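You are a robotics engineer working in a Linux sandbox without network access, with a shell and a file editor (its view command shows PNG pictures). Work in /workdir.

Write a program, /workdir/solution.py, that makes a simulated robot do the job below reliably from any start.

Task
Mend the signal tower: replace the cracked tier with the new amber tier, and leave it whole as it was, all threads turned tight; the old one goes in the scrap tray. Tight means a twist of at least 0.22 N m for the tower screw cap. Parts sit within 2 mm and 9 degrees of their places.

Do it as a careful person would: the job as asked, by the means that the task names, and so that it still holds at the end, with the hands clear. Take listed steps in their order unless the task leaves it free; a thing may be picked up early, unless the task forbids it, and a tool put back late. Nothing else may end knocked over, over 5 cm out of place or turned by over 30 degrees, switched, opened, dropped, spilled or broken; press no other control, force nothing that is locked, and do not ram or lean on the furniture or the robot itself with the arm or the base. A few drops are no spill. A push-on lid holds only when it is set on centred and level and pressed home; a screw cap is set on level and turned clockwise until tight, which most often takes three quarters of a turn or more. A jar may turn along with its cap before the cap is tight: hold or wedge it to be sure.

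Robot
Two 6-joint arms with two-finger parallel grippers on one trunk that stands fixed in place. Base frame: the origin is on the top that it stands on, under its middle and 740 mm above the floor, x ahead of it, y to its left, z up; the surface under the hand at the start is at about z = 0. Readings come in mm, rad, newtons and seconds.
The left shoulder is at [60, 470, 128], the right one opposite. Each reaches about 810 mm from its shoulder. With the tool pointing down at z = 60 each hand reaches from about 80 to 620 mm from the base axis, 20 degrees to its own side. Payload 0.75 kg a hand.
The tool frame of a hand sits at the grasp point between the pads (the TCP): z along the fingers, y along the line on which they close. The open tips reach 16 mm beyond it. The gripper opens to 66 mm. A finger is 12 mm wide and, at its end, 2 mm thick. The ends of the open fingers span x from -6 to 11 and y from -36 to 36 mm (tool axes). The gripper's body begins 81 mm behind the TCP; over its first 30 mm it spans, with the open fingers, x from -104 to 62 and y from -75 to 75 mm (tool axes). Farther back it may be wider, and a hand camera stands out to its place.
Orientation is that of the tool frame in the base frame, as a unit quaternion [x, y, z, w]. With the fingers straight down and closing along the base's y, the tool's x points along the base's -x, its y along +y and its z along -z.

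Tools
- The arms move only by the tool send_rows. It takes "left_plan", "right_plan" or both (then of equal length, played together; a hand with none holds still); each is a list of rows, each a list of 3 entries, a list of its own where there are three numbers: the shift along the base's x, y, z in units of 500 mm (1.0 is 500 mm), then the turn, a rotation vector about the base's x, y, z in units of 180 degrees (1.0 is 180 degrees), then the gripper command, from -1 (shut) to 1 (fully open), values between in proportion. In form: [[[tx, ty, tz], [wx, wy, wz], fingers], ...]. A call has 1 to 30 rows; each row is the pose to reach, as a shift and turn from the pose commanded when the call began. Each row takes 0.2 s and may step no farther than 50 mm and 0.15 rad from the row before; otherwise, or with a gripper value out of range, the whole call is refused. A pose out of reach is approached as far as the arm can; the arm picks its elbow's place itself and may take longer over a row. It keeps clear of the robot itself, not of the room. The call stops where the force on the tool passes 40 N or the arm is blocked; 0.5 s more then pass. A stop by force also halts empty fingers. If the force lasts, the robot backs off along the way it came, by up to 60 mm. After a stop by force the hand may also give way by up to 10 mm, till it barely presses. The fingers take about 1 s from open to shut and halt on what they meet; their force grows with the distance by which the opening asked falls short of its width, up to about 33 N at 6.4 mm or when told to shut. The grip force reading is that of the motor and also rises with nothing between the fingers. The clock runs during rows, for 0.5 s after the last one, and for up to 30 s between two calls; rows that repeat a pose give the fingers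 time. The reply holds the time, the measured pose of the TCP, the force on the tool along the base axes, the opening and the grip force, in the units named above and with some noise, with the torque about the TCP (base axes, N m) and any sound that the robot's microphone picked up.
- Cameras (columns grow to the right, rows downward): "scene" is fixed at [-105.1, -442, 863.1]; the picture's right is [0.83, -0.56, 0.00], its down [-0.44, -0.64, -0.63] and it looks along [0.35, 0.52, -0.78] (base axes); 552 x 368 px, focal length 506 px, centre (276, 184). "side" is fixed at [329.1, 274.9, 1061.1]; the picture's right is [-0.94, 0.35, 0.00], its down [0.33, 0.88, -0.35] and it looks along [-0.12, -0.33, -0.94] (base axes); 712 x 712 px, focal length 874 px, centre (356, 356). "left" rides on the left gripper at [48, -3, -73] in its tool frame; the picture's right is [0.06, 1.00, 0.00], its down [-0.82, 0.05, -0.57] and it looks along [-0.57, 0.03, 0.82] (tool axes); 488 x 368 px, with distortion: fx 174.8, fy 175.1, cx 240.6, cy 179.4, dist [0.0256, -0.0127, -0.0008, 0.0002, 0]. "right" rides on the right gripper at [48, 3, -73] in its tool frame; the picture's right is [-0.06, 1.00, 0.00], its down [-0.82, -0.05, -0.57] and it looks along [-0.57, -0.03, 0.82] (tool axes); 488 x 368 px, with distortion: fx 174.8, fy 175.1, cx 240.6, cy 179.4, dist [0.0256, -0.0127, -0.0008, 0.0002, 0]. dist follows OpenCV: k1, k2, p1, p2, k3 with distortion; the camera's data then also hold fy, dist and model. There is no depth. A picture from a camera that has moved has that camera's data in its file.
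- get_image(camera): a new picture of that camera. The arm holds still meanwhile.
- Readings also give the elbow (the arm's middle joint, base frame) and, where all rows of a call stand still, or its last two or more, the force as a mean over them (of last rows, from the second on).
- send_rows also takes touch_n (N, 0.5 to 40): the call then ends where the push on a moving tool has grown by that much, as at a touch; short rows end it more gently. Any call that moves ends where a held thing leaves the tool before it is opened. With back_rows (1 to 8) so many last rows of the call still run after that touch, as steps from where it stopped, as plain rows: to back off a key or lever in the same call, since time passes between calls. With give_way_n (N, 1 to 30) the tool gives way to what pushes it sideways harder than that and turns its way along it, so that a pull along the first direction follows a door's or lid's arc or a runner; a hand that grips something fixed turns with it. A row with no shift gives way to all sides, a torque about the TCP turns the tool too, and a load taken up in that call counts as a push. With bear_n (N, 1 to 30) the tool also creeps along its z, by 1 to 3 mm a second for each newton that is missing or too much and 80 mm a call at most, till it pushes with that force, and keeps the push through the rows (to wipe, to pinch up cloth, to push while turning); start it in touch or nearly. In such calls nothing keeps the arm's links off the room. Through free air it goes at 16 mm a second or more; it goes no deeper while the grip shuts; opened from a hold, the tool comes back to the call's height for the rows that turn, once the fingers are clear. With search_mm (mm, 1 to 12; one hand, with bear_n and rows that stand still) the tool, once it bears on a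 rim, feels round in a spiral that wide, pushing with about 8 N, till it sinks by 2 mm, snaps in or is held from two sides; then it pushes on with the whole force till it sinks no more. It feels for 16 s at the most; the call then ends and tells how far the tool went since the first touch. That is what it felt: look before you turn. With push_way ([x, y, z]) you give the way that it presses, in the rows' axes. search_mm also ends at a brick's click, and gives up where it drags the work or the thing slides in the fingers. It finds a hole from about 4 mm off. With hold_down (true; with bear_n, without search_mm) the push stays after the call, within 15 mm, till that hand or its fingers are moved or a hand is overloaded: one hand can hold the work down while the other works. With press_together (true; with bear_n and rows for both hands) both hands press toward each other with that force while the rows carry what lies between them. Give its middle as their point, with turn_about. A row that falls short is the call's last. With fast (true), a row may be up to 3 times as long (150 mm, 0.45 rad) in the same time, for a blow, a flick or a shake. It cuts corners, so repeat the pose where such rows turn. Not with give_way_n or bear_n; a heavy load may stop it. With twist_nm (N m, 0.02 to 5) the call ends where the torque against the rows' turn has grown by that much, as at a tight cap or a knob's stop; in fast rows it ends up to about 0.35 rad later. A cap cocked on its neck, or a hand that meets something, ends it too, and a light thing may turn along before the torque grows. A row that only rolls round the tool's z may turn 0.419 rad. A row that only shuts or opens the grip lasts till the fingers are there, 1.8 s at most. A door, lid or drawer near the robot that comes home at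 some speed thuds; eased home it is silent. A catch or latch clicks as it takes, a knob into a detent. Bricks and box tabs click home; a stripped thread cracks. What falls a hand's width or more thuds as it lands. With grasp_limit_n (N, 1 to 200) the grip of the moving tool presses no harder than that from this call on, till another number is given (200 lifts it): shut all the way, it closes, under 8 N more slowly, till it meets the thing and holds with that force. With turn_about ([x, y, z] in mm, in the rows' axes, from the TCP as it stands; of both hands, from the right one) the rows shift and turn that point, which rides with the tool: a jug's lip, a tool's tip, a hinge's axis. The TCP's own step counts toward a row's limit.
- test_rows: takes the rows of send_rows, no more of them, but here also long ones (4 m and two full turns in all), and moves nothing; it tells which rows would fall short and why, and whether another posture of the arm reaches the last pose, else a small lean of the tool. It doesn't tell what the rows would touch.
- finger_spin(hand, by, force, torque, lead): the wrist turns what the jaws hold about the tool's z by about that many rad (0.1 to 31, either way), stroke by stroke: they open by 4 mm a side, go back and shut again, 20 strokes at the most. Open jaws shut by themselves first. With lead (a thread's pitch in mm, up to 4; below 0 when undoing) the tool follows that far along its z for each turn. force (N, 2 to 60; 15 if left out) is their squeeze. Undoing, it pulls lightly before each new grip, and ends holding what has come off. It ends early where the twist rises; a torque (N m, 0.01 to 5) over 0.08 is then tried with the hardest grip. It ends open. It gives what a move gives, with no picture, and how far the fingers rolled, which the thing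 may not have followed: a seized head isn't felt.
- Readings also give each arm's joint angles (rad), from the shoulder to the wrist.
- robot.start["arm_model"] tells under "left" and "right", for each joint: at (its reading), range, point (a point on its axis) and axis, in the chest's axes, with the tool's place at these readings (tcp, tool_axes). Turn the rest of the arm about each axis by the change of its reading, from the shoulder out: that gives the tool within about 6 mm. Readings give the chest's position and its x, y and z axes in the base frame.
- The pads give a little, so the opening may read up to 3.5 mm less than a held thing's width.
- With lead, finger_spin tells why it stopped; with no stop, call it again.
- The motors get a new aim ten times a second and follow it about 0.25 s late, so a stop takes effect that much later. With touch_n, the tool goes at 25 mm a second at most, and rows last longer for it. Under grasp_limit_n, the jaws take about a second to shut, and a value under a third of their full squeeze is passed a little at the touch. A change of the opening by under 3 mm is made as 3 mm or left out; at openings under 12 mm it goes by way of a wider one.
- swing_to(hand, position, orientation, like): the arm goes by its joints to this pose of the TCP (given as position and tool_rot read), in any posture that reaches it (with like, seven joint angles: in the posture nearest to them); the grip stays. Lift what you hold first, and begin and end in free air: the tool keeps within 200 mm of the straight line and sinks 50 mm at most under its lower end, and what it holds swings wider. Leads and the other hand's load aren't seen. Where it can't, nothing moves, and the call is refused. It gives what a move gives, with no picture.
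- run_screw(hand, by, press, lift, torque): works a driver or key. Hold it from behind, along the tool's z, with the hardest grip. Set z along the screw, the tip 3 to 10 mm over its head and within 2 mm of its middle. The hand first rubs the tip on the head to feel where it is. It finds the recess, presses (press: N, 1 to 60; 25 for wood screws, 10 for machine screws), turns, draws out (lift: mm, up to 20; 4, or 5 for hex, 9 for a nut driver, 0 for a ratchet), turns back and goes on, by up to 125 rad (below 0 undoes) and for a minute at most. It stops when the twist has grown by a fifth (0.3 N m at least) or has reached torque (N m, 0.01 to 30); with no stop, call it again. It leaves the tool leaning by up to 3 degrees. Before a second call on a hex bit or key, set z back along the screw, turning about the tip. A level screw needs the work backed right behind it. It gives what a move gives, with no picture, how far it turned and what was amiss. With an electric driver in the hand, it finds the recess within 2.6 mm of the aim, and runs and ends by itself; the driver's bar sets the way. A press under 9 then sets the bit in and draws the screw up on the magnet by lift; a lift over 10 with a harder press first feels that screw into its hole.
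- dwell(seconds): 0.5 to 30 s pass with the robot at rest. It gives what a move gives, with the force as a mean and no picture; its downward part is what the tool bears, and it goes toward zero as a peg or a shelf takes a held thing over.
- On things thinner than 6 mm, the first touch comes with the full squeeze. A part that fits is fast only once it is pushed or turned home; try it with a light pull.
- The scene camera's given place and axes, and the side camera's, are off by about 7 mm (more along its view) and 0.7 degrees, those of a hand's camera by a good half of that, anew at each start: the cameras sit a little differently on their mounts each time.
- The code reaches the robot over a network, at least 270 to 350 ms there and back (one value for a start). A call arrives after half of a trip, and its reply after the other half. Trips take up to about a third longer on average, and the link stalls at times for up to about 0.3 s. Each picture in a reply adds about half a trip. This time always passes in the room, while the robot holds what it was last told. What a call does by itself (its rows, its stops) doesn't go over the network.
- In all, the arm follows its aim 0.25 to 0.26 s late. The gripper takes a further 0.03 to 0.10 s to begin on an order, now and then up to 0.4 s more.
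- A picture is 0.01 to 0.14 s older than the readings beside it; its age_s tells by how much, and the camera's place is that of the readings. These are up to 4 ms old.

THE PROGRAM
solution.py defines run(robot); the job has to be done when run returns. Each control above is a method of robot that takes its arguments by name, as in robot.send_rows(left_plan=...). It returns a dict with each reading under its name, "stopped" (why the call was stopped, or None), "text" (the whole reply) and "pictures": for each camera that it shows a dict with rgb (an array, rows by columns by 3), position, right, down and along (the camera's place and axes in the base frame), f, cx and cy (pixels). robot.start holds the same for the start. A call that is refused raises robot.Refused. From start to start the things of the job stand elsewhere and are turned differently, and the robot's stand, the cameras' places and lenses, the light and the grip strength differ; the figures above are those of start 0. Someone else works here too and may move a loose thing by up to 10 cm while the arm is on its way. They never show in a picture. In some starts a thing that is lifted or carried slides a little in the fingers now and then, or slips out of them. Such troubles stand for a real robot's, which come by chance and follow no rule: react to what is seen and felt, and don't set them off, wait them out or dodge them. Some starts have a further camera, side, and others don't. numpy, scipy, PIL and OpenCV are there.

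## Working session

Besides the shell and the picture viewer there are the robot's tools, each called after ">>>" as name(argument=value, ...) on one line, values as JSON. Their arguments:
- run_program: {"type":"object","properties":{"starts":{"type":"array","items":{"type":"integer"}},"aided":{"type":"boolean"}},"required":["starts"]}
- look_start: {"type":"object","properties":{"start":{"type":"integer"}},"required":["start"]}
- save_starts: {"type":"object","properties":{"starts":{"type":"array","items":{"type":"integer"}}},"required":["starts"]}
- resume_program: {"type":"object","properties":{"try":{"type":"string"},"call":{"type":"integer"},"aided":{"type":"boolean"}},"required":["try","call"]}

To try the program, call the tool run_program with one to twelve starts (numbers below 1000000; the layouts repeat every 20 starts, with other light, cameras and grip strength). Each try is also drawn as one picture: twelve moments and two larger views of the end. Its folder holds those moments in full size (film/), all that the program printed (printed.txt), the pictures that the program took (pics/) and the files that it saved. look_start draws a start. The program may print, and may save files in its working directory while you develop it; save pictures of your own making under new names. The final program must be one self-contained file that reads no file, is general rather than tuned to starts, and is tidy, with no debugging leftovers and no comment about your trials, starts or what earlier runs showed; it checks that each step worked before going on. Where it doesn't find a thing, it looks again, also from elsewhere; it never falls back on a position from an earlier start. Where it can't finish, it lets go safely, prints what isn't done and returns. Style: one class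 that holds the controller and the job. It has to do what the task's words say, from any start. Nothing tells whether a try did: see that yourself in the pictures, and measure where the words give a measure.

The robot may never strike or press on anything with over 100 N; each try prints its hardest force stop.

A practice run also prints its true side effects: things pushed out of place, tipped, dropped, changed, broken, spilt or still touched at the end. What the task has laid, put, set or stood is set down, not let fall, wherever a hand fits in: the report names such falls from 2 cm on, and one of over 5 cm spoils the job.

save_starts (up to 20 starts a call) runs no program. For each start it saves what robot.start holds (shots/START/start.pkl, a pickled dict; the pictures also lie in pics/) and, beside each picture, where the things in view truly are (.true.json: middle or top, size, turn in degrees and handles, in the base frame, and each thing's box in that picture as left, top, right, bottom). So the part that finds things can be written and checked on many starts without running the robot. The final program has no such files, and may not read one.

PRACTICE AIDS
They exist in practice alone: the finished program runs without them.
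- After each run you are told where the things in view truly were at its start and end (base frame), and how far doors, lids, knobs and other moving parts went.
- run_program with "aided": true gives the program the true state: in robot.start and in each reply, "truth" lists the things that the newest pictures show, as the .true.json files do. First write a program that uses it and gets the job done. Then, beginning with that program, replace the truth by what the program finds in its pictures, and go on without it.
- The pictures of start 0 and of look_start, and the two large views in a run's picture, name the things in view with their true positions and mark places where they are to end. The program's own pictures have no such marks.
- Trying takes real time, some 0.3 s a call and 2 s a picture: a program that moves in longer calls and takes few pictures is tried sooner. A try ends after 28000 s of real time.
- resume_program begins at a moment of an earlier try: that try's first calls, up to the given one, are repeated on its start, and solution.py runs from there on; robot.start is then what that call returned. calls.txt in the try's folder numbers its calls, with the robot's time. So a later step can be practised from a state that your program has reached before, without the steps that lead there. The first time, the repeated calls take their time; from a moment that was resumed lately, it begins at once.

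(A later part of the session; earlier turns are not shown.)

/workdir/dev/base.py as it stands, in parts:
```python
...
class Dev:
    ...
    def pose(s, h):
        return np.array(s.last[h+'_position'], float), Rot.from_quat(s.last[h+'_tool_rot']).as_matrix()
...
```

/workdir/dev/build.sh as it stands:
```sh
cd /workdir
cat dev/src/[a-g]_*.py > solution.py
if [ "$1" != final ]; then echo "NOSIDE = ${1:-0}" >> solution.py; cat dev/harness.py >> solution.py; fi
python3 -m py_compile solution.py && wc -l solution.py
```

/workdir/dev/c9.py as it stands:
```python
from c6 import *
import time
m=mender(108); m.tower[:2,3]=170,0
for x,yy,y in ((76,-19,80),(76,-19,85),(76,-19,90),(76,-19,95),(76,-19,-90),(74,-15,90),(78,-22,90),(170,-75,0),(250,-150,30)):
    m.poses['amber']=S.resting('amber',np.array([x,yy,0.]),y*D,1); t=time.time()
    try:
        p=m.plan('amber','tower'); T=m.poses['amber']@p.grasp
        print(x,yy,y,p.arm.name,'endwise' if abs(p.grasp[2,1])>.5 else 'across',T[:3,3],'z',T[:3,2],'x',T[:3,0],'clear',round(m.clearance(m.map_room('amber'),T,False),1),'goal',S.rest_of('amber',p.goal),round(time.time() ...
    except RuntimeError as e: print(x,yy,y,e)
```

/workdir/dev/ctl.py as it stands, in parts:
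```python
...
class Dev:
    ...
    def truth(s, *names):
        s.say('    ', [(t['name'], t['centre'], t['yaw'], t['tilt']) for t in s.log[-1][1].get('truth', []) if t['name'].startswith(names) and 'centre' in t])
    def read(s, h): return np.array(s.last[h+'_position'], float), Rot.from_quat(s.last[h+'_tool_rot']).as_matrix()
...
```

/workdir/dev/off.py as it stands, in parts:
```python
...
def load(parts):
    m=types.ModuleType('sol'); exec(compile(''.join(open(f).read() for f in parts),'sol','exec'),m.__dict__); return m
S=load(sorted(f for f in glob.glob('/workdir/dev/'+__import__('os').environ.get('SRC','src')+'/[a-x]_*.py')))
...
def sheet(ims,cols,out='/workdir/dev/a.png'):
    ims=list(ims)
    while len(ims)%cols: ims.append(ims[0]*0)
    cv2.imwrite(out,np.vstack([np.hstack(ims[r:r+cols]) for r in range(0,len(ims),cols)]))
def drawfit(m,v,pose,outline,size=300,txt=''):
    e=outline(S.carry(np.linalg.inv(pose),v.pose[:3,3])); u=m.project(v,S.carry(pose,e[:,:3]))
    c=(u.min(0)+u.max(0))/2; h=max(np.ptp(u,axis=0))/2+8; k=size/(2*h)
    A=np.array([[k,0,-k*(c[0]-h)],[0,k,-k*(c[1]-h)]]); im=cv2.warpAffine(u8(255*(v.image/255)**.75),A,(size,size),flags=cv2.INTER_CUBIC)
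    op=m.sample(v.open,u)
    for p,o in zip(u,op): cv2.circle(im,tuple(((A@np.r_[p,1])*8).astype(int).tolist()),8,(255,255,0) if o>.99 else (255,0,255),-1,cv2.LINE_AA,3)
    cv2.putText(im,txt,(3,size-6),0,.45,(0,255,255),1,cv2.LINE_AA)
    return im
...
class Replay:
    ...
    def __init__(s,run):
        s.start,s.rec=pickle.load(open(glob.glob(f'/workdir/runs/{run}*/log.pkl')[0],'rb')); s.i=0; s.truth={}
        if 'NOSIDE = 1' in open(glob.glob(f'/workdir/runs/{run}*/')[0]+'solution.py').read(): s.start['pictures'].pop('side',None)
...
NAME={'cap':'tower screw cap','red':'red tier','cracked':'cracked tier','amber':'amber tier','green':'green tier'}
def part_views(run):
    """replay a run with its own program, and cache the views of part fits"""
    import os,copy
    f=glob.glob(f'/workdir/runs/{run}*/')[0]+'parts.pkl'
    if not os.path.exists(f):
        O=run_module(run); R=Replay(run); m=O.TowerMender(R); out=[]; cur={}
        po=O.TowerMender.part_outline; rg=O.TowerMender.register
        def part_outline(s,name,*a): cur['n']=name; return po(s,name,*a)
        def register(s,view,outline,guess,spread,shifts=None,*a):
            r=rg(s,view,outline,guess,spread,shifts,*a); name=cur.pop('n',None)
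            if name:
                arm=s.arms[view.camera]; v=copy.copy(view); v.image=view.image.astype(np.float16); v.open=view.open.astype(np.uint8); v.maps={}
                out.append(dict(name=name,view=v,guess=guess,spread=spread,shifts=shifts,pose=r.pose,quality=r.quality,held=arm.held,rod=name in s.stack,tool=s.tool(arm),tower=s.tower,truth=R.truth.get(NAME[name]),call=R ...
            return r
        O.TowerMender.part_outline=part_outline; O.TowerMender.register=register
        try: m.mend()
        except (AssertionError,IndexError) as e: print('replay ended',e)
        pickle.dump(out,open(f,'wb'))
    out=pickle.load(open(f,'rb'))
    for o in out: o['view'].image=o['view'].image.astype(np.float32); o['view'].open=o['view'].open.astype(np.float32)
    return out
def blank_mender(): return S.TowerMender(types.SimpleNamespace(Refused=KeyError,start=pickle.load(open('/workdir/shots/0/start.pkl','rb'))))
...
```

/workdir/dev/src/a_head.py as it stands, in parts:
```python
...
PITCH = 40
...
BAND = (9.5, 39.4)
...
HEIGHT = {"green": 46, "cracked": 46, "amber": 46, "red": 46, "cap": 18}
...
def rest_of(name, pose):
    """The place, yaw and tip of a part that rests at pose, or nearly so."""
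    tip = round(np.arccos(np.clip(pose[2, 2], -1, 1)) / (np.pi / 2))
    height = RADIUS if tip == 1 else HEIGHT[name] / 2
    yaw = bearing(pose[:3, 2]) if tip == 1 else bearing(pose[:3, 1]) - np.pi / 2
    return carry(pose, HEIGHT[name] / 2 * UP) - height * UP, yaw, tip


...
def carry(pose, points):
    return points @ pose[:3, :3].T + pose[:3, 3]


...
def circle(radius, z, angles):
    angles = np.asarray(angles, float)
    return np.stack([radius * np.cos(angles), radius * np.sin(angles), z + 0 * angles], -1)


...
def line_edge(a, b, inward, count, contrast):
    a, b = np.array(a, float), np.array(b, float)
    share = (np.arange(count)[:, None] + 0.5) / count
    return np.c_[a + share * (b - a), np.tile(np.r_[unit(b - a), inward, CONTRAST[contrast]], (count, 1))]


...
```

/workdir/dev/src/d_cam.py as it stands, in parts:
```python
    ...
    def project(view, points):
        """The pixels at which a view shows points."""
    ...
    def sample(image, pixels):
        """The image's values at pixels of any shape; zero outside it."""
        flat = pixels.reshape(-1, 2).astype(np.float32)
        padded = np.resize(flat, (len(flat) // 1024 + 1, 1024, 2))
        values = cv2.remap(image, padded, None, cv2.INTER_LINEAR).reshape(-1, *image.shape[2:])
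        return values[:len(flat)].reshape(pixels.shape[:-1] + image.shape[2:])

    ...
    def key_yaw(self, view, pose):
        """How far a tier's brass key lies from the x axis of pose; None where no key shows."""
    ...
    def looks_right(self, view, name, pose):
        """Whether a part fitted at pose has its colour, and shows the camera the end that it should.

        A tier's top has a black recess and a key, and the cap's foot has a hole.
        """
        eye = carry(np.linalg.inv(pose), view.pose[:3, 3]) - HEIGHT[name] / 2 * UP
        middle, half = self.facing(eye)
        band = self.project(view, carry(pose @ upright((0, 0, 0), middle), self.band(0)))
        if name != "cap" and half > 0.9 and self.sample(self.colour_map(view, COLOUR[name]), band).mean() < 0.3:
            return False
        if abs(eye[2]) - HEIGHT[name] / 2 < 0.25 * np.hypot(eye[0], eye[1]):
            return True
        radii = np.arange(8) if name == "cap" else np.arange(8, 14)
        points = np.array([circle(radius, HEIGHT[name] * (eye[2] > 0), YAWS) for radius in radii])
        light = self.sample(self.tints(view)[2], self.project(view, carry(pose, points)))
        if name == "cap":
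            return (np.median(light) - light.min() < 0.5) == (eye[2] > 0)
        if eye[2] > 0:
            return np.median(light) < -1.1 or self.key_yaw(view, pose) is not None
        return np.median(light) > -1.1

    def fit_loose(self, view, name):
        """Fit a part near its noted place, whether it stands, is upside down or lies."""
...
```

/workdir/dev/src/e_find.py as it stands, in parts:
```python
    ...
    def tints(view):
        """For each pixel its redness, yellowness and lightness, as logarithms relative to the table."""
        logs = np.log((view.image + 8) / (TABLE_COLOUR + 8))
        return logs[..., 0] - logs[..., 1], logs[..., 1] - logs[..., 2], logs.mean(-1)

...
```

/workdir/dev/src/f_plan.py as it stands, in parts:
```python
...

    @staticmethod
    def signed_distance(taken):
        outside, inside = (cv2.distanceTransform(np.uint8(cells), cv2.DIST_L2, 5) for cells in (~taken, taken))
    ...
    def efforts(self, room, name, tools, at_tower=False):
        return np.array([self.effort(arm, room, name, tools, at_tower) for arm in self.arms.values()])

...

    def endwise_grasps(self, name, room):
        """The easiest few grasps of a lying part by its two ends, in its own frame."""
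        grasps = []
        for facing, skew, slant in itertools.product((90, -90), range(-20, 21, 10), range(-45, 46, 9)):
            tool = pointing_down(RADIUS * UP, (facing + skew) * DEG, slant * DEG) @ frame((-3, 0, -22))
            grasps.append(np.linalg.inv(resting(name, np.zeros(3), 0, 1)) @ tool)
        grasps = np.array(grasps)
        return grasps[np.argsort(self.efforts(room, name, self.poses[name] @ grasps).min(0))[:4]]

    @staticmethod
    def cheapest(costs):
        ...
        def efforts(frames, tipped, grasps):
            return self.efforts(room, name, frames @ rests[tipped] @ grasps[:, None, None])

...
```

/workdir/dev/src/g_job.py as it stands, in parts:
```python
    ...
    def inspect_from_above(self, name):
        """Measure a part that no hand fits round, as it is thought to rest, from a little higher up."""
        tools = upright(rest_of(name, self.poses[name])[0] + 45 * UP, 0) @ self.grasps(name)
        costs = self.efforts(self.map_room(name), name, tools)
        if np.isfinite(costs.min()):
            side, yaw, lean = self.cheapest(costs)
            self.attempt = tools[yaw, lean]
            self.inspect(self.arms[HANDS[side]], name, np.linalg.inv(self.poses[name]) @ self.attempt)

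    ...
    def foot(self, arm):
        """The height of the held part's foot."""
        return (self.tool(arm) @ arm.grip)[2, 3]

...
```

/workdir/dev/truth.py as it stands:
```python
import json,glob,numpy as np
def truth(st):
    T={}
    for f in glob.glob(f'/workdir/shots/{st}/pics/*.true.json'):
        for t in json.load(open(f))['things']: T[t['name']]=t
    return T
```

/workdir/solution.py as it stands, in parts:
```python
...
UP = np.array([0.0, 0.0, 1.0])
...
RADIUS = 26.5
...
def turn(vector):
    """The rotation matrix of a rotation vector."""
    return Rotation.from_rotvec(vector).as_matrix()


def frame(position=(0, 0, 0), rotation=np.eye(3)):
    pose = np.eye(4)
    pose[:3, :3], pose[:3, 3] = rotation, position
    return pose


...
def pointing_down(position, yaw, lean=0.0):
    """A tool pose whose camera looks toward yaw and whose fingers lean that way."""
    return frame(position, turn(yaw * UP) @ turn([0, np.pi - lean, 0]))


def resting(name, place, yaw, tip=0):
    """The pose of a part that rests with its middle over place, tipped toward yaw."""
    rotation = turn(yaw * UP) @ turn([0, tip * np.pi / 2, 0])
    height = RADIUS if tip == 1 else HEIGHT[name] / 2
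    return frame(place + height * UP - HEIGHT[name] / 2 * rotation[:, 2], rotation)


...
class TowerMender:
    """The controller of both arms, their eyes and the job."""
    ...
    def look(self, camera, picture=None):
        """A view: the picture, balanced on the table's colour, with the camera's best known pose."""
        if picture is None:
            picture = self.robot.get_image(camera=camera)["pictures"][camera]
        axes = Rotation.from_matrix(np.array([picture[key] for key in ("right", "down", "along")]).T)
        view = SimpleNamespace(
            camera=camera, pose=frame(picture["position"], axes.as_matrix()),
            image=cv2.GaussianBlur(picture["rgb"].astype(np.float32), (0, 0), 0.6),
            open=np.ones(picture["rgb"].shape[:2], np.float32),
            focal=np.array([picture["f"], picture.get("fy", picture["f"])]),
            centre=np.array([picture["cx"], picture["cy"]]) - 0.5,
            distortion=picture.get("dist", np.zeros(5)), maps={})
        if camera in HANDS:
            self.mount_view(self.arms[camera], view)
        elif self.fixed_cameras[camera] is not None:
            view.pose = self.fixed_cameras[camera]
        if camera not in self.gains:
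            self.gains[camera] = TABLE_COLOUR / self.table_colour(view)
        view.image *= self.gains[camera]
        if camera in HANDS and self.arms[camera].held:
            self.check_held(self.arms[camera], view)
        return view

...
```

```bash
cd /workdir/dev && python3 - <<'EOF'
def rep(f,a,b):
    s=open(f).read(); assert s.count(a)==1,(f,a,s.count(a)); open(f,'w').write(s.replace(a,b))
s=open('src/f_plan.py').read(); i=s.index('    def endwise_grasps'); j=s.index('    @staticmethod\n    def cheapest')
s=s[:i]+'''    def endwise_grasps(self, name, room):
        """The easiest few grasps of a lying part by its two ends, in its own frame; askew only if need be."""
        angles = itertools.product((90, -90), range(-18, 19, 6), range(-48, 49, 6), (-10, 0, 10))
        tools = [pointing_down(RADIUS * UP, facing + skew, slant) @ frame((-3, 0, -22), turn([sway, 0, 0]))
                 for facing, skew, slant, sway in np.radians(list(angles))]
        grasps = np.linalg.inv(resting(name, np.zeros(3), 0, 1)) @ tools
        costs = self.efforts(room, name, self.poses[name] @ grasps).min(0) + 30 * (1 - np.abs(grasps[:, 2, 1]))
        return grasps[np.argsort(costs)[:4]]

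'''+s[j:]
open('src/f_plan.py','w').write(s)
rep('src/g_job.py','[0] + 45 * UP, 0) @ self.grasps','[0] + 60 * UP, 0) @ self.grasps')
EOF
python3 c9.py | cut -c1-200; cd .. && bash dev/build.sh 0 && cat dev/scen4.py >> solution.py && python3 -m py_compile solution.py
```

```text
76 -19 80 left endwise [ 85.5  -20.68  46.5 ] z [-0.27  0.22 -0.94] x [-0.94  0.17  0.31] clear 10.7 goal (array([340.,  -0.,   0.]), np.float64(-0.7853981633974486), 1) 8.4
76 -19 85 left endwise [ 85.47 -20.84  46.5 ] z [-0.27  0.23 -0.94] x [-0.93  0.18  0.31] clear 10.1 goal (array([340.,  -0.,   0.]), np.float64(-0.7853981633974486), 1) 8.7
76 -19 90 right endwise [ 85.44 -21.01  46.5 ] z [-0.26  0.23 -0.94] x [-0.93  0.2   0.31] clear 9.5 goal (array([ 180., -160.,    0.]), np.float64(2.8797932657906435), 1) 8.9
76 -19 95 left endwise [ 85.4  -21.17  46.5 ] z [-0.26  0.24 -0.94] x [-0.93  0.21  0.31] clear 8.8 goal (array([340., -20.,   0.]), np.float64(-0.5235987755982994), 1) 8.9
76 -19 -90 right endwise [ 85.44 -21.01  46.5 ] z [-0.26  0.23 -0.94] x [-0.93  0.2   0.31] clear 9.5 goal (array([320., -80.,   0.]), np.float64(-0.5235987755982994), 1) 9.1
74 -15 90 right endwise [ 83.44 -17.01  46.5 ] z [-0.26  0.23 -0.94] x [-0.93  0.2   0.31] clear 12.2 goal (array([ 180., -160.,    0.]), np.float64(2.8797932657906435), 1) 8.7
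78 -22 90 right endwise [ 87.6  -23.01  46.5 ] z [-0.28  0.2  -0.94] x [-0.95  0.1   0.31] clear 8.7 goal (array([320., -80.,   0.]), np.float64(1.5707963267948963), 1) 9.0
170 -75 0 right endwise [169.12 -83.36  47.05] z [-0.12  0.51 -0.85] x [-0.09 -0.86 -0.5 ] clear 25.6 goal (array([340., -20.,   0.]), np.float64(-0.5235987755982994), 1) 8.2
250 -150 30 right across [ 262.9  -142.55   32.16] z [-0.61 -0.35 -0.71] x [-0.61 -0.35  0.71] clear 16.0 goal (array([340.,   0.,  -0.]), np.float64(1.5707963267948966), 0) 8.3
1739 solution.py
```

>>> resume_program(try="032_start3368", call=183, aided=true)

```text
start 3368: the program ran to its end; ended at 1077 s after 345 calls; force stops 0; side effects: none; picture: runs/035_start3368/film.png
truly, at the start (base frame, mm): green tier middle [170.0, 0.0, 65.0], turned -90.0 degrees; amber tier middle [96.0, -84.0, 23.0], turned 91.0 degrees; red tier middle [170.0, 0.0, 145.0], turned -90.0 degrees; tower screw cap middle [170.0, 0.0, 177.0], turned -90.0 degrees; cracked tier middle [170.0, 0.0, 105.0], turned -90.0 degrees; scrap top [220.0, 240.0, 4.0], turned -87.0 degrees; scrap tray middle [220.0, 240.0, 20.0], turned -87.0 degrees; blue tier middle [210.0, -300.0, 23.0], turned -120.0 degrees; signal tower leaflet middle [471.0, 309.0, 133.0], turned -86.0 degrees; purple tier middle [280.0, -225.0, 23.0], turned -20.0 degrees
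truly, at the end (base frame, mm): green tier middle [170.0, 0.0, 65.0], turned -90.0 degrees; amber tier middle [170.0, 0.0, 105.0], turned -90.0 degrees; red tier middle [194.0, -156.0, 23.0], turned 136.0 degrees; tower screw cap middle [334.0, -19.0, 9.0], turned -78.0 degrees; cracked tier middle [218.0, 234.0, 27.0], turned 51.0 degrees; scrap top [220.0, 240.0, 4.0], turned -87.0 degrees; blue tier middle [210.0, -300.0, 23.0], turned -120.0 degrees; scrap tray middle [220.0, 240.0, 20.0], turned -87.0 degrees; purple tier middle [280.0, -225.0, 23.0], turned -20.0 degrees; signal tower leaflet middle [471.0, 309.0, 133.0], turned -86.0 degrees
Trying again: the amber part is not where it was.
Trying again: the amber part slipped out of the fingers.
calls 341 t 1077.0
```

```bash
cd /workdir && cp dev/final_032.py solution.py; grep -v -E "anchor|looks_right|find_tray|tower q| move #" runs/035_start3368/out.txt | sed -n '/> bring/,$p' | cut -c1-175 | head -120
```

```text
> bring amber tower #24 t416
  > survey  #24 t416
   search_table amber [ 84. -16.   0.] 0.61
   locate amber table [ 84. -16.   0.] yaw0.0 tilt0.0 TRUE [76.0, -19.0] z-11.0 key-94 tilt90
  > inspect left amber #30 t422
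     register f17 left outli q0.25 d[-11.7 -19.5  -2.1] [-0.1  0.2 -0. ]
     key_yaw 2.6
     register f18 left outli q0.27 d[ 21.7 -20.    0.3] [-0. -0. -0.]
     register f19 left outli q0.86 d[ 2.2 -1.3  1.2] [-0.   0.  -2.7]
    inspect [86.2  5.7 27.7] yaw-92.7 tilt90.0 TRUE [76.0, -19.0] z-11.0 key-94 tilt90 tower [179.6  -0.2]
   plan amber right -> table [ 363.7 -123.7   26.5] yaw-45.0 tilt90.0 from [ 94.4 -19.8  47.7] yaw165.3 tilt159.5
  > inspect right amber #33 t441
     register f20 right outli q0.22 d[ 9.5 -5.2 -0.1] [-0.1  0.2  0. ]
     key_yaw 161.8
     register f21 right outli q0.34 d[10.  -7.5  0.5] [ 0.2  0.5 -0. ]
     register f22 right outli q0.86 d[ 1.9  1.2 -1.5] [ 0.  -0.  -0.7]
    inspect [88.1  6.8 26.2] yaw-93.4 tilt90.0 TRUE [76.0, -19.0] z-11.0 key-94 tilt90 tower [179.6  -0.2]
  > take right amber #39 t464
     settle #41 r [ 95.9 -19.1  46.2] h-81 l20.5 s0.698 F[1.1 2.6 3. ] Tz0.09 w66.0 miss[0.1 0.4 0. ][-0.1  0.1  0. ]
     grip #42 -1 r [ 95.2 -18.6  44.6] h-81 l20.7 s0.697 F[2.7 3.4 8. ] Tz0.06 w43.9
     check_held False grip [ 7.1 18.5 25.3] -> [ 89.4   5.8 217. ] yaw-93.5 tilt89.4 TRUE [82.0, -14.0] z178.0 key-101 tilt80
  > put_on_table right #44 t473
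     check_held False grip [ 7.1 18.5 25.3] -> [ 405.6 -102.   212.4] yaw-49.5 tilt76.6 TRUE [409.0, -112.0] z180.0 key-61 tilt83
    > stand right #46 t478
       check_held False grip [ 7.1 18.5 25.3] -> [ 365.3 -127.3   70.2] yaw-45.1 tilt89.9 TRUE [370.0, -136.0] z28.0 key-53 tilt76
       feel #64 r [ 387.  -134.6   48.5] h-7 l20.9 s0.881 F[ 3.5  3.6 11.7] Tz0.08 w43.2 miss[  0.4  -0.8 -12.6][-0.1 -0.1 -0.2] left 12.6 drag 1.6
       grip #65 1 r [ 387.1 -134.5   48.3] h-7 l20.9 s0.881 F[3.7 1.7 0.5] Tz0.05 w66.0
  > survey  #66 t509
   search_table amber [ 356. -124.    0.] 0.70
   locate amber table [ 339.7 -107.8   26.5] yaw-44.8 tilt90.0 TRUE [360.0, -117.0] z-11.0 key-60 tilt90
   plan amber right -> table [  80. -140.   -0.] yaw15.0 tilt0.0 from [ 363.6 -131.5   36.4] yaw-44.8 tilt135.0
  > inspect right amber #72 t514
     register f25 right outli q0.17 d[ 18.6 -12.4  -4.8] [-0.3 -0.   0. ]
     register f26 right outli q0.09 d[ 3.3 24.2  0.9] [ 0.1 -0.2 -0. ]
     register f27 right outli q0.48 d[ 9.4 10.1  2.2] [0.1 0.  3.8]
     register f28 right outli q0.91 d[13.9  8.5  2.4] [-0. -0.  4.]
    EXC RuntimeError('the amber part is not where it was')
  > free_hands  #75 t533
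  > survey  #79 t543
   search_table amber [ 380. -108.    0.] 0.38
   locate amber table [363.7 -91.8  26.5] yaw-44.8 tilt90.0 TRUE [360.0, -117.0] z-11.0 key-60 tilt90
   plan amber right -> table [  80. -140.    0.] yaw15.0 tilt0.0 from [ 390.6 -118.5   32.2] yaw135.2 tilt135.0
  > inspect right amber #83 t543
     register f31 right outli q0.21 d[ -8.3 -11.1   3.5] [-0.  0.  0.]
     key_yaw 94.0
     register f32 right outli q0.36 d[-17.  -12.5  -2.4] [-0. -0.  0.]
     register f33 right outli q1.00 d[-11.   -6.5   1.5] [-0.  -0.  -4.6]
    inspect [355.7 -95.7  28.1] yaw-59.4 tilt90.0 TRUE [360.0, -117.0] z-11.0 key-60 tilt90 tower [178.2  -0.6]
   plan amber right -> table [  80. -140.    0.] yaw15.0 tilt0.0 from [ 375.  -128.3   33.7] yaw120.6 tilt135.0
  > inspect right amber #86 t565
     register f34 right outli q0.31 d[ 2.4 -4.3  0.3] [ 0. -0.  0.]
     key_yaw 168.9
     register f35 right outli q0.32 d[-6.  -5.8 -2.1] [-0. -0.  0.]
     register f36 right outli q1.00 d[ 0.1 -0.2 -0.2] [ 0.1  0.1 -0.2]
    inspect [355.8 -95.9  27.8] yaw-59.6 tilt90.0 TRUE [360.0, -117.0] z-11.0 key-60 tilt90 tower [178.2  -0.6]
  > take right amber #88 t575
     settle #91 r [ 375.2 -128.6   32.6] h-61 l45.0 s0.736 F[-1.3 -1.2 -0.5] Tz0.14 w66.0 miss[-0.3  0.   0.8][-0.1  0.   0.4]
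     grip #92 -1 r [ 375.2 -128.3   32.6] h-61 l45.1 s0.735 F[-3.1 -2.9 -0.3] Tz0.07 w52.7
     check_held False grip [23.2 -0.6 30.2] -> [356.8 -94.7 233.6] yaw-59.5 tilt89.9 TRUE [363.0, -116.0] z196.0 key-60 tilt90
  > put_on_table right #94 t586
     check_held False grip [23.2 -0.6 30.2] -> [ 104.6 -133.7  216.2] yaw14.9 tilt45.0 TRUE [114.0, -128.0] z193.0 key-28 tilt135
    > stand right #96 t591
       check_held False grip [23.2 -0.6 30.2] -> [  78.8 -141.4   44.3] yaw15.1 tilt0.2 TRUE [68.0, -140.0] z47.0 key-38 tilt179
       feel #117 r [  76.4 -139.1   34.7] h-134 l45.4 s0.527 F[-3.8  0.8 10. ] Tz-0.15 w52.7 miss[-1.1 -1.9 -5.9][-0.2  0.4 -0.3] left 5.9 drag 3.6
       grip #118 1 r [  75.8 -139.8   32.5] h-135 l45.0 s0.525 F[-0.7  1.3  3.1] Tz-0.11 w65.6
  > survey  #119 t627
   search_table amber [  84. -132.    0.] 0.40
   locate amber table [  84. -132.    0.] yaw15.3 tilt0.0 TRUE [70.0, -137.0] z0.0 key-38 tilt180
   plan amber right -> tower [177.9  -0.6  82. ] yaw-179.5 tilt0.0 from [  84. -132.   34.] yaw165.3 tilt180.0
  > inspect right amber #125 t632
     register f39 right outli q0.57 d[-4.9 -6.  -5.2] [ 0.  -0.1  0. ]
     key_yaw None
     register f40 right outli q0.91 d[-5.8 -5.6  0.5] [-0.2 -0.4 -0. ]
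    inspect [  78.3 -137.7   46.5] yaw-164.7 tilt180.0 TRUE [70.0, -137.0] z0.0 key-38 tilt180 tower [177.9  -0.6]
   plan amber right -> table [ 420.  -223.    26.5] yaw90.0 tilt90.0 from [  68.8 -140.3   34.1] yaw15.3 tilt135.0
  > inspect right amber #128 t648
     register f41 right outli q0.21 d[ 3.4 -1.9  4.8] [ 0.  0. -0.]
     key_yaw None
     register f42 right outli q1.00 d[ 1.  -0.6  1.3] [ 0. -0.  0.]
    inspect [  79.4 -138.3   47.8] yaw-164.7 tilt180.0 TRUE [70.0, -137.0] z0.0 key-38 tilt180 tower [177.9  -0.6]
  > take right amber #133 t670
     settle #137 r [  70.3 -140.7   35.1] h46 l45.0 s0.530 F[ 0.1 -3.3 -0.5] Tz-0.11 w65.6 miss[-0.5 -0.3  0.3][-0.1  0.  -0.2]
     grip #138 -1 r [  70.7 -140.5   35.8] h46 l45.4 s0.531 F[-0.4 -1.5 -0.5] Tz-0.06 w52.7
     check_held False grip [14.8  0.2 -2.1] -> [  79.7 -138.7  250.2] yaw-164.4 tilt179.8 TRUE [72.0, -137.0] z204.0 key-38 tilt180
  > put_on_table right #140 t681
     check_held False grip [14.8  0.2 -2.1] -> [ 420.3 -170.   237.5] yaw90.0 tilt134.8 TRUE [413.0, -152.0] z175.0 key-134 tilt135
    > stand right #142 t687
       check_held False grip [14.8  0.2 -2.1] -> [ 420.8 -222.2   70.3] yaw90.3 tilt90.3 TRUE [412.0, -197.0] z29.0 key-90 tilt91
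       feel #160 r [ 421.4 -210.1   38.5] h116 l45.1 s0.631 F[ 1.  -1.6 10.3] Tz0.14 w52.7 miss[ -1.2  -0.9 -12.1][-0.5  0.   0.4] left 12.1 drag 2.1
       grip #161 1 r [ 421.4 -210.    38.3] h116 l45.1 s0.631 F[ 0.4 -0.6 -0.8] Tz-0.02 w65.6
  > survey  #162 t720
   search_table amber [ 408. -196.    0.] 0.62
   locate amber table [ 407.8 -219.    26.5] yaw89.6 tilt90.0 TRUE [414.0, -196.0] z-10.0 key-90 tilt90
   plan amber right -> table [  80. -140.    0.] yaw15.0 tilt0.0 from [ 408.1 -185.3   36.4] yaw89.6 tilt135.0
  > inspect right amber #168 t724
     register f45 right outli q0.24 d[ 15.6 -15.5   1.1] [ 0.5 -0.4 -0. ]
     register f46 right outli q0.27 d[10.5 26.  -0.8] [-0.1 -0.   0. ]
     register f47 right outli q0.89 d[15.6 -0.3  3.1] [ 0.4 -0.   0.6]
    inspect [ 423.4 -219.3   29.8] yaw90.2 tilt90.0 TRUE [414.0, -196.0] z-10.0 key-90 tilt90 tower [178.8  -0.4]
   plan amber right -> table [  80. -140.    0.] yaw15.0 tilt0.0 from [ 423.3 -181.4   35.4] yaw-89.8 tilt135.0
  > inspect right amber #172 t750
     register f48 right outli q0.27 d[-9.5 -1.1  4.6] [-0.1 -0.   0. ]
     key_yaw -79.0
     register f49 right outli q0.20 d[-6.2 -1.5 -3.1] [ 0. -0. -0.]
     register f50 right outli q1.00 d[-0.  -1.6 -1.4] [-0.   0.   0.1]
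    inspect [ 423.4 -220.9   28.3] yaw90.3 tilt90.0 TRUE [414.0, -196.0] z-10.0 key-90 tilt90 tower [178.8  -0.4]
  > take right amber #178 t772
     settle #182 r [ 423.3 -182.7   33.7] h41 l44.5 s0.928 F[-4.1 -5.4  0.7] Tz0.09 w65.6 miss[-0.1 -0.2  0.3][-0.5 -0.3 -0.2]
     grip #183 -1 r [ 423.6 -182.5   33.4] h41 l44.4 s0.928 F[1.4 3.  1.7] Tz-0.09 w52.7
    # 184 send_rows {} t784.1 STOP stopped in row 8 (right hand): the held thing left the tool; the commanded pose is now the measured one | right joints allow a turn about th
    EXC RuntimeError('the amber part slipped out of the fingers')
  > free_hands  #185 t785
     grip #186 1 r [ 424.6 -179.6  198.2] h44 l37.0 s0.944 F[5.8 6.5 3.2] Tz-0.11 w66.0
  > survey  #189 t794
   search_table amber [ 448. -120.    0.] 0.62
   locate amber table [ 448. -120.    0.] yaw0.0 tilt0.0 TRUE [442.0, -117.0] z0.0 key-147 tilt180
   plan amber right -> tower [178.6  -0.7  82. ] yaw-179.6 tilt0.0 from [ 448. -120.   34.] yaw150.0 tilt180.0
  > inspect right amber #193 t794
     register f53 right outli q0.58 d[ 3.5  1.7 -2.8] [ 0.1 -0.   0. ]
     key_yaw None
```

```bash
cd /workdir && cat dev/fits.py; python3 dev/fits.py 035_start3368 19 22 27 28 33 36 47 50 40 42; cat > dev/c24.py <<'EOF'
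from off import *
import os
rows=[]
for d in sorted(glob.glob('/workdir/runs/0[23]*/')):
    if not os.path.exists(d+'out.txt') or not os.path.exists(d+'log.pkl'): continue
    t=open(d+'out.txt').read()
    n=sum(1 for l in t.split('\n') if l.strip().startswith('inspect') and ('tilt90 ' in l or 'tilt180 ' in l))
    if n: print(d,n,os.path.getsize(d+'log.pkl')//2**20)
EOF
cd dev; python3 c24.py; ls /workdir/runs/*/log.pkl | wc -l
```

```text
import sys,cv2,numpy as np,glob
d=glob.glob(f'/workdir/runs/{sys.argv[1]}*')[0]; ids=[]
for a in sys.argv[2:]:
    ids+=list(range(int(a.split('-')[0]),int(a.split('-')[-1])+1))
ims=[cv2.imread(f'{d}/fit{i:03d}.jpg') for i in ids]; ims=[i for i in ims if i is not None]; cols=min(5,len(ims))
while len(ims)%cols: ims.append(ims[0]*0)
cv2.imwrite('/workdir/dev/a.png',np.vstack([np.hstack(ims[r:r+cols]) for r in range(0,len(ims),cols)]))
/workdir/runs/025_start0/ 7 37
/workdir/runs/025_start2/ 4 31
/workdir/runs/026_start4/ 5 34
/workdir/runs/026_start7/ 6 38
/workdir/runs/030_start60/ 2 23
/workdir/runs/034_start3368/ 9 42
/workdir/runs/035_start3368/ 12 52
71
```

View /workdir/dev/a.png

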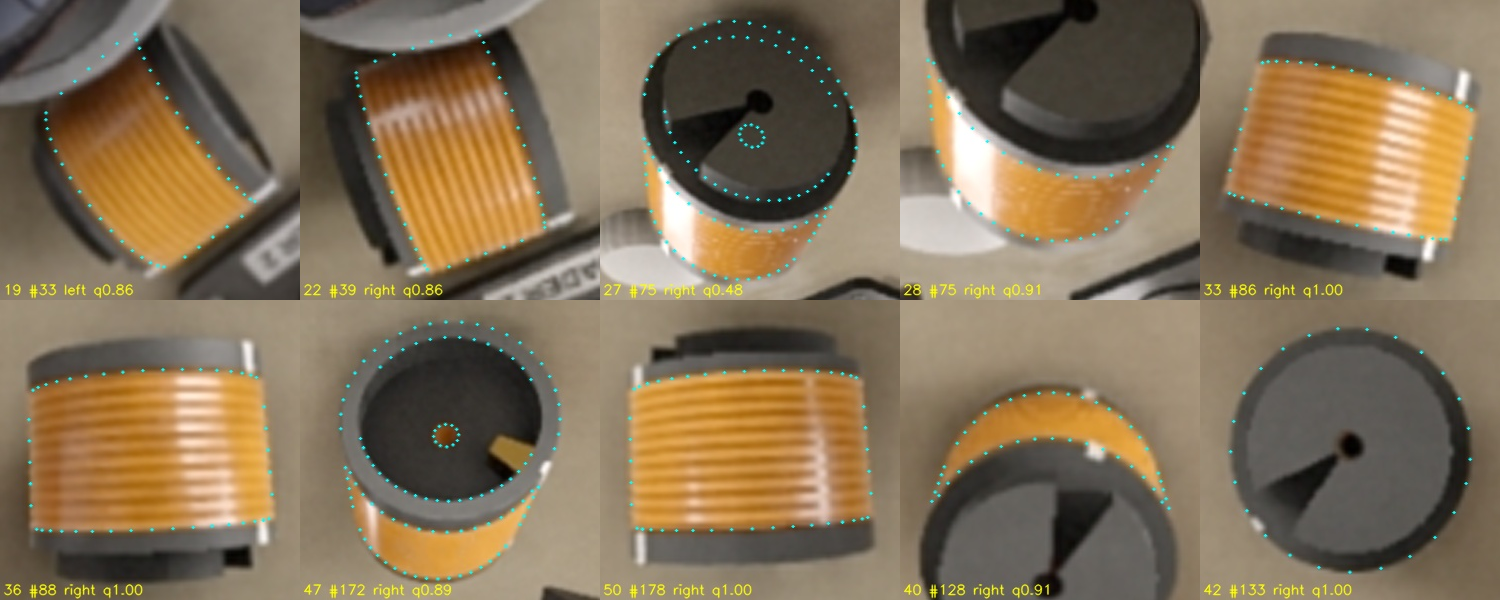

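```bash
mkdir -p /tmp/rp && cd /workdir/dev && cat > c25.py <<'EOF'
from off import *
import os,copy
os.chdir('/tmp/rp')
for run in sys.argv[1:]:
    d=glob.glob(f'/workdir/runs/{run}*/')[0]; O=types.ModuleType('old'); src=open(d+'solution.py').read().replace("pickle.dump(","(lambda *a:0)(")
    exec(compile(src,'old','exec'),O.__dict__); R=Replay(run); out=[]
    if '_MODEL' in src: R.rec=[('get_image',{},R.start)]*4+R.rec
    fl=O.TowerMender.fit_loose
    def fit_loose(s,view,name):
        prior=s.poses[name].copy(); r=fl(s,view,name); v=copy.copy(view); v.image=view.image.astype(np.float16); v.open=view.open.astype(np.uint8); v.maps={}
        out.append(dict(run=run,name=name,view=v,prior=prior,pose=r.pose,quality=r.quality,truth=R.truth.get(NAME[name]),call=R.i,stack=list(s.stack))); return r
    O.TowerMender.fit_loose=fit_loose
    O.run(R); print(run,len(out),R.i,len(R.rec)); pickle.dump(out,open(f'/workdir/dev/loose_{run}.pkl','wb'))
EOF
(python3 c25.py 035_start3368 025_start0 026_start4 030_start41 > /tmp/r1.txt 2>&1 & python3 c25.py 034_start3368 025_start2 026_start7 030_start60 030_start54 > /tmp/r2.txt 2>&1; wait); grep -a -E "^0[23]|Error" /tmp/r1.txt /tmp/r2.txt
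```

```text
/tmp/r1.txt:035_start3368 15 345 345
/tmp/r1.txt:025_start0 11 385 385
/tmp/r1.txt:026_start4 9 338 338
/tmp/r1.txt:030_start41 2 175 175
/tmp/r2.txt:034_start3368 11 231 231
/tmp/r2.txt:025_start2 8 322 322
/tmp/r2.txt:026_start7 12 353 353
/tmp/r2.txt:030_start60 2 176 176
/tmp/r2.txt:030_start54 2 195 195
```

```bash
cd /workdir/dev && cat > c26.py <<'EOF'
from off import *
def loose():
    for f in sorted(glob.glob('loose_*.pkl')):
        for o in pickle.load(open(f,'rb')):
            o['view'].image=o['view'].image.astype(np.float32); o['view'].open=o['view'].open.astype(np.float32); yield o
if __name__=='__main__':
    m=blank_mender(); m.stack=['green']; ims=[]
    for o in loose():
        if o['name']=='cap' or (o['truth'] and o['truth']['tilt']<45) or (not o['truth'] and S.rest_of(o['name'],o['pose'])[2]==0): continue
        place,yaw,tip=S.rest_of(o['name'],o['prior']); res=[]
        for flip in (0,np.pi):
            m.poses[o['name']]=S.resting(o['name'],place,yaw+flip,tip); f=m.fit_loose(o['view'],o['name']); res.append(f)
        same=res[0].pose[:3,2]@res[1].pose[:3,2]>0.9
        f=res[0]; v=o['view']; eye=S.carry(np.linalg.inv(f.pose),v.pose[:3,3])
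        ol=m.part_outline(o['name']); mark=lambda e:np.vstack([ol(e),S.line_edge((0,0,46),(0,0,58),(1,0,0),20,'dark'),S.line_edge((0,0,-8),(0,0,-7),(1,0,0),1,'dark')])
        txt=f"{len(ims)} q{res[0].quality:.2f}/{res[1].quality:.2f} {'same' if same else 'FLIP'}"
        print(txt,o['run'],o['call'],'tip',S.rest_of(o['name'],f.pose)[2],'eye',round(np.hypot(*eye[:2])),round(eye[2]))
        ims.append(drawfit(m,v,f.pose,mark,220,txt))
    sheet(ims,8)
EOF
python3 c26.py
```

```text
0 q1.00/1.00 FLIP 025_start0 73 tip 1 eye 157 55
1 q0.50/0.50 same 025_start0 77 tip 1 eye 141 -38
2 q0.94/0.94 same 025_start0 83 tip 1 eye 83 148
3 q1.00/1.00 FLIP 025_start2 60 tip 1 eye 146 -24
4 q0.82/0.82 same 025_start2 64 tip 1 eye 82 139
5 q0.98/0.98 FLIP 026_start4 67 tip 1 eye 150 -11
6 q1.00/1.00 FLIP 026_start4 73 tip 1 eye 156 27
7 q1.00/1.00 FLIP 026_start7 69 tip 1 eye 154 -34
8 q1.00/1.00 FLIP 026_start7 75 tip 1 eye 147 33
9 q0.95/0.95 FLIP 030_start60 162 tip 1 eye 157 -15
10 q0.98/0.98 FLIP 030_start60 166 tip 1 eye 153 34
11 q1.00/1.00 FLIP 034_start3368 35 tip 1 eye 189 51
12 q0.91/0.91 FLIP 034_start3368 40 tip 1 eye 169 6
13 q1.00/1.00 same 034_start3368 57 tip 1 eye 190 -45
14 q1.00/1.00 FLIP 034_start3368 61 tip 1 eye 170 14
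15 q0.98/0.98 FLIP 034_start3368 73 tip 1 eye 168 9
16 q1.00/1.00 FLIP 034_start3368 85 tip 1 eye 166 10
17 q1.00/1.00 FLIP 034_start3368 97 tip 1 eye 170 2
18 q0.84/0.84 same 034_start3368 137 tip 1 eye 78 141
19 q0.82/0.82 same 034_start3368 139 tip 1 eye 76 149
20 q0.86/0.84 FLIP 035_start3368 37 tip 1 eye 198 -20
21 q0.86/0.86 FLIP 035_start3368 43 tip 1 eye 170 25
22 q0.48/0.48 same 035_start3368 79 tip 1 eye 88 144
23 q0.98/1.00 FLIP 035_start3368 90 tip 1 eye 154 32
24 q1.00/1.00 FLIP 035_start3368 92 tip 1 eye 145 31
25 q0.91/0.91 same 035_start3368 132 tip 2 eye 71 -119
26 q1.00/1.00 same 035_start3368 137 tip 2 eye 1 -133
27 q0.89/0.89 same 035_start3368 176 tip 1 eye 84 150
28 q1.00/1.00 FLIP 035_start3368 182 tip 1 eye 151 30
29 q0.89/0.89 same 035_start3368 200 tip 2 eye 75 -119
30 q0.98/0.98 same 035_start3368 204 tip 2 eye 117 -73
31 q0.87/0.87 same 035_start3368 248 tip 1 eye 83 149
32 q0.85/0.85 same 035_start3368 250 tip 1 eye 82 149
```

View /workdir/dev/a.png

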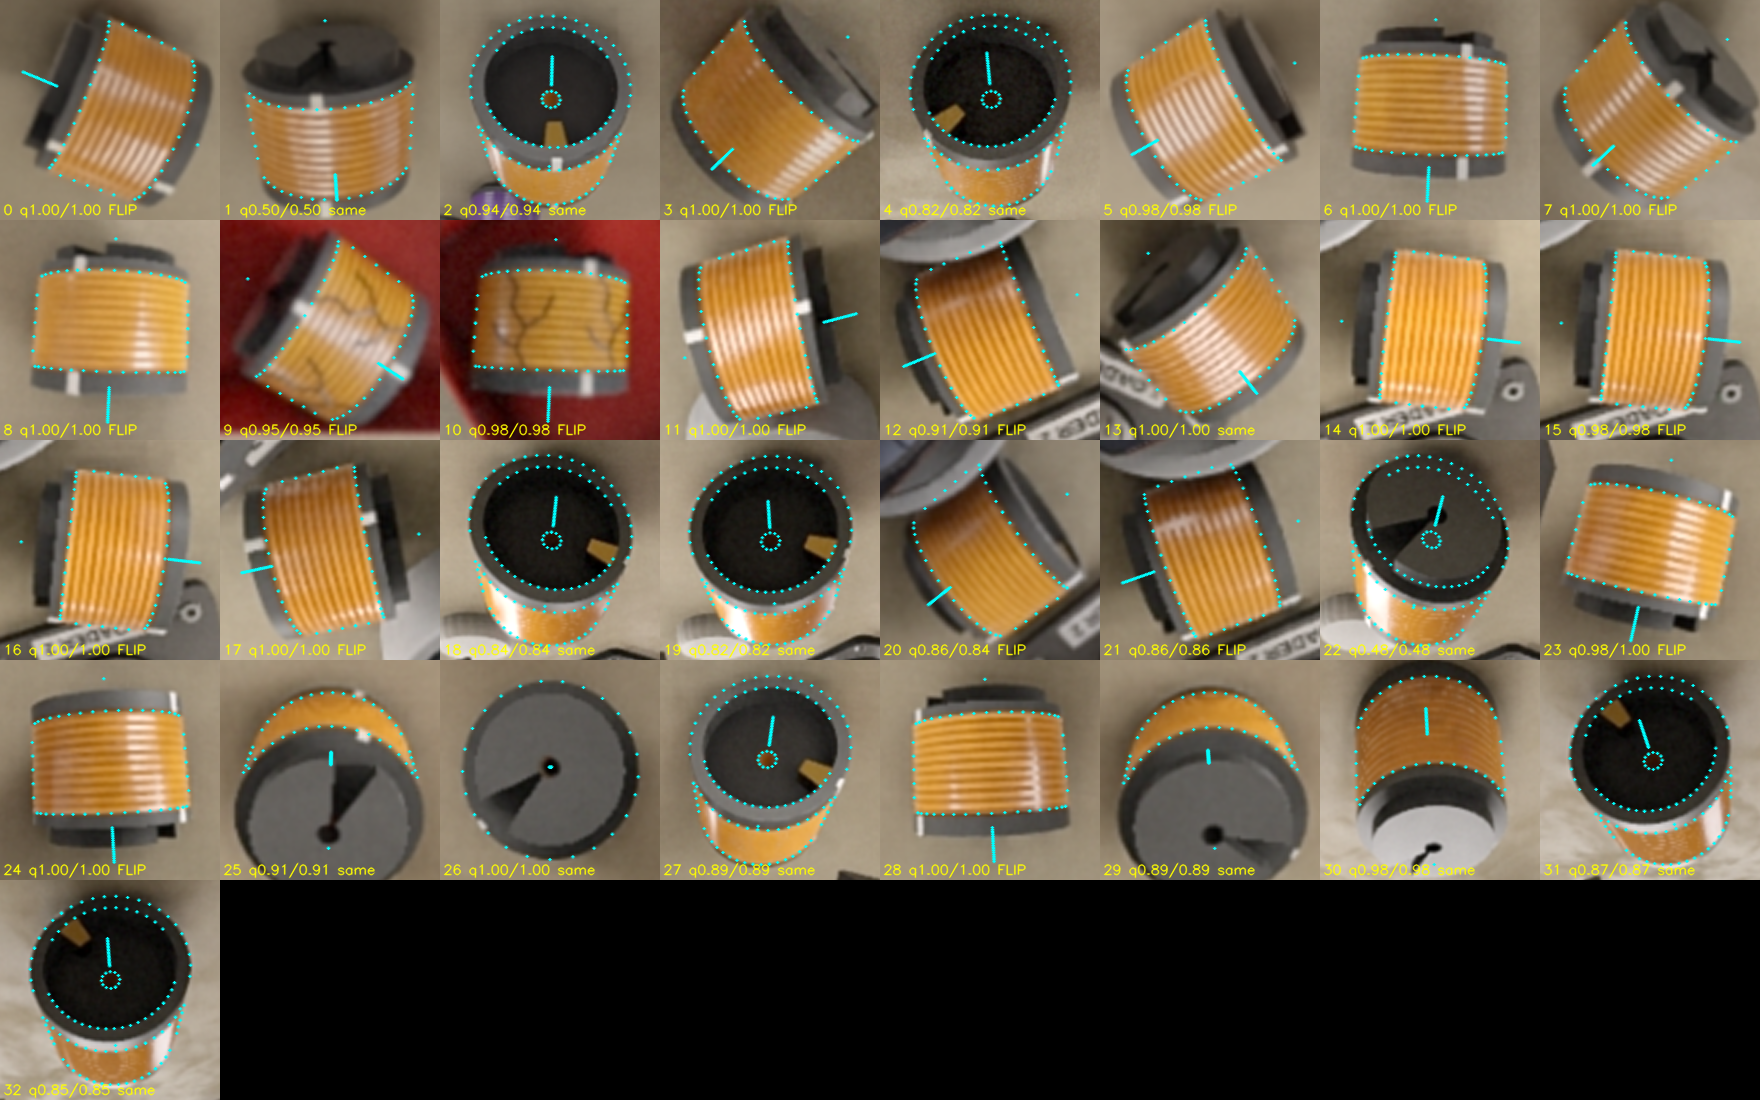

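```bash
cd /workdir/dev && python3 - <<'EOF'
def rep(f,a,b):
    s=open(f).read(); assert s.count(a)==1,(f,a,s.count(a)); open(f,'w').write(s.replace(a,b))
rep('src/d_cam.py','''        if abs(eye[2]) - HEIGHT[name] / 2 < 0.25 * np.hypot(eye[0], eye[1]):
            return True
''','''        if abs(eye[2]) - HEIGHT[name] / 2 < 0.4 * np.hypot(eye[0], eye[1]):
            return name == "cap" or self.collars_fit(view, pose, middle + half * np.linspace(-0.7, 0.7, 15))
''')
rep('src/d_cam.py','''        return np.median(light) > -1.1

''','''        return np.median(light) > -1.1 or self.key_yaw(view, pose @ frame(-PITCH * UP)) is None

    def collars_fit(self, view, pose, angles):
        """Whether a tier seen from its side has the narrower of its two grey collars at its foot."""
        heights = (BAND[0] - 1.8, BAND[0] - 5, BAND[1] + 1.8, BAND[1] + 5)
        points = carry(pose, np.array([circle(RADIUS, z, angles) for z in heights]))
        light = self.sample(self.tints(view)[2], self.project(view, points))
        return np.median(np.abs(light[0] - light[1])) > np.median(np.abs(light[2] - light[3]))

''')
EOF
cat > /tmp/patch.py <<'EOF'
import re
s=open('/workdir/dev/c26.py').read()
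s=s.replace("        print(txt,","""        mid,half=m.facing(eye); L=m.sample(m.tints(v)[2],m.project(v,S.carry(f.pose,np.array([S.circle(26.5,z,mid+half*np.linspace(-.7,.7,15)) for z in (7.7,4.5,41.2,44.4)]))))
        print('%.2f %.2f'%(np.median(abs(L[0]-L[1])),np.median(abs(L[2]-L[3]))),txt,""")
open('/workdir/dev/c26.py','w').write(s)
EOF
python3 /tmp/patch.py; python3 c26.py | awk '{print $1,$2,$3,$4,$5,$11,$12}' | paste - - - 
```

```text
0.64 0.07 0 q1.00/1.00 same 157 -6	0.75 0.10 1 q1.00/1.00 same 141 -38	0.15 0.09 2 q0.94/0.94 same 83 148
0.28 0.07 3 q1.00/1.00 same 146 -24	0.11 0.05 4 q0.82/0.82 same 82 139	0.87 0.05 5 q0.98/0.98 same 150 -11
0.77 0.02 6 q1.00/1.00 same 156 27	0.31 0.06 7 q1.00/1.00 same 154 -34	0.39 0.03 8 q1.00/1.00 same 147 33
0.99 0.04 9 q0.95/0.95 same 157 -15	0.84 0.05 10 q0.98/0.98 same 153 34	1.08 0.04 11 q1.00/1.00 same 189 -3
0.51 0.06 12 q0.91/0.91 same 169 43	1.00 0.11 13 q1.00/1.00 same 190 -45	0.84 0.06 14 q1.00/1.00 same 170 14
0.91 0.07 15 q0.98/0.98 same 168 9	0.89 0.06 16 q1.00/1.00 same 166 10	0.87 0.06 17 q1.00/1.00 same 170 2
0.20 0.08 18 q0.84/0.84 same 78 141	0.16 0.10 19 q0.82/0.82 same 76 149	0.43 0.10 20 q0.84/0.84 same 198 69
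0.47 0.05 21 q0.86/0.86 same 170 23	1.13 0.12 22 q0.91/0.91 same 88 -95	0.64 0.01 23 q1.00/1.00 same 154 17
0.61 0.04 24 q1.00/1.00 same 145 18	0.24 0.08 25 q0.91/0.91 same 71 -119	0.44 0.03 26 q1.00/1.00 same 1 -133
0.25 0.12 27 q0.89/0.89 same 84 150	0.82 0.01 28 q1.00/1.00 same 151 30	0.15 0.09 29 q0.89/0.89 same 75 -119
0.40 0.13 30 q0.98/0.98 same 117 -73	0.07 0.07 31 q0.87/0.87 same 83 149	0.10 0.06 32 q0.85/0.85 same 82 149
```

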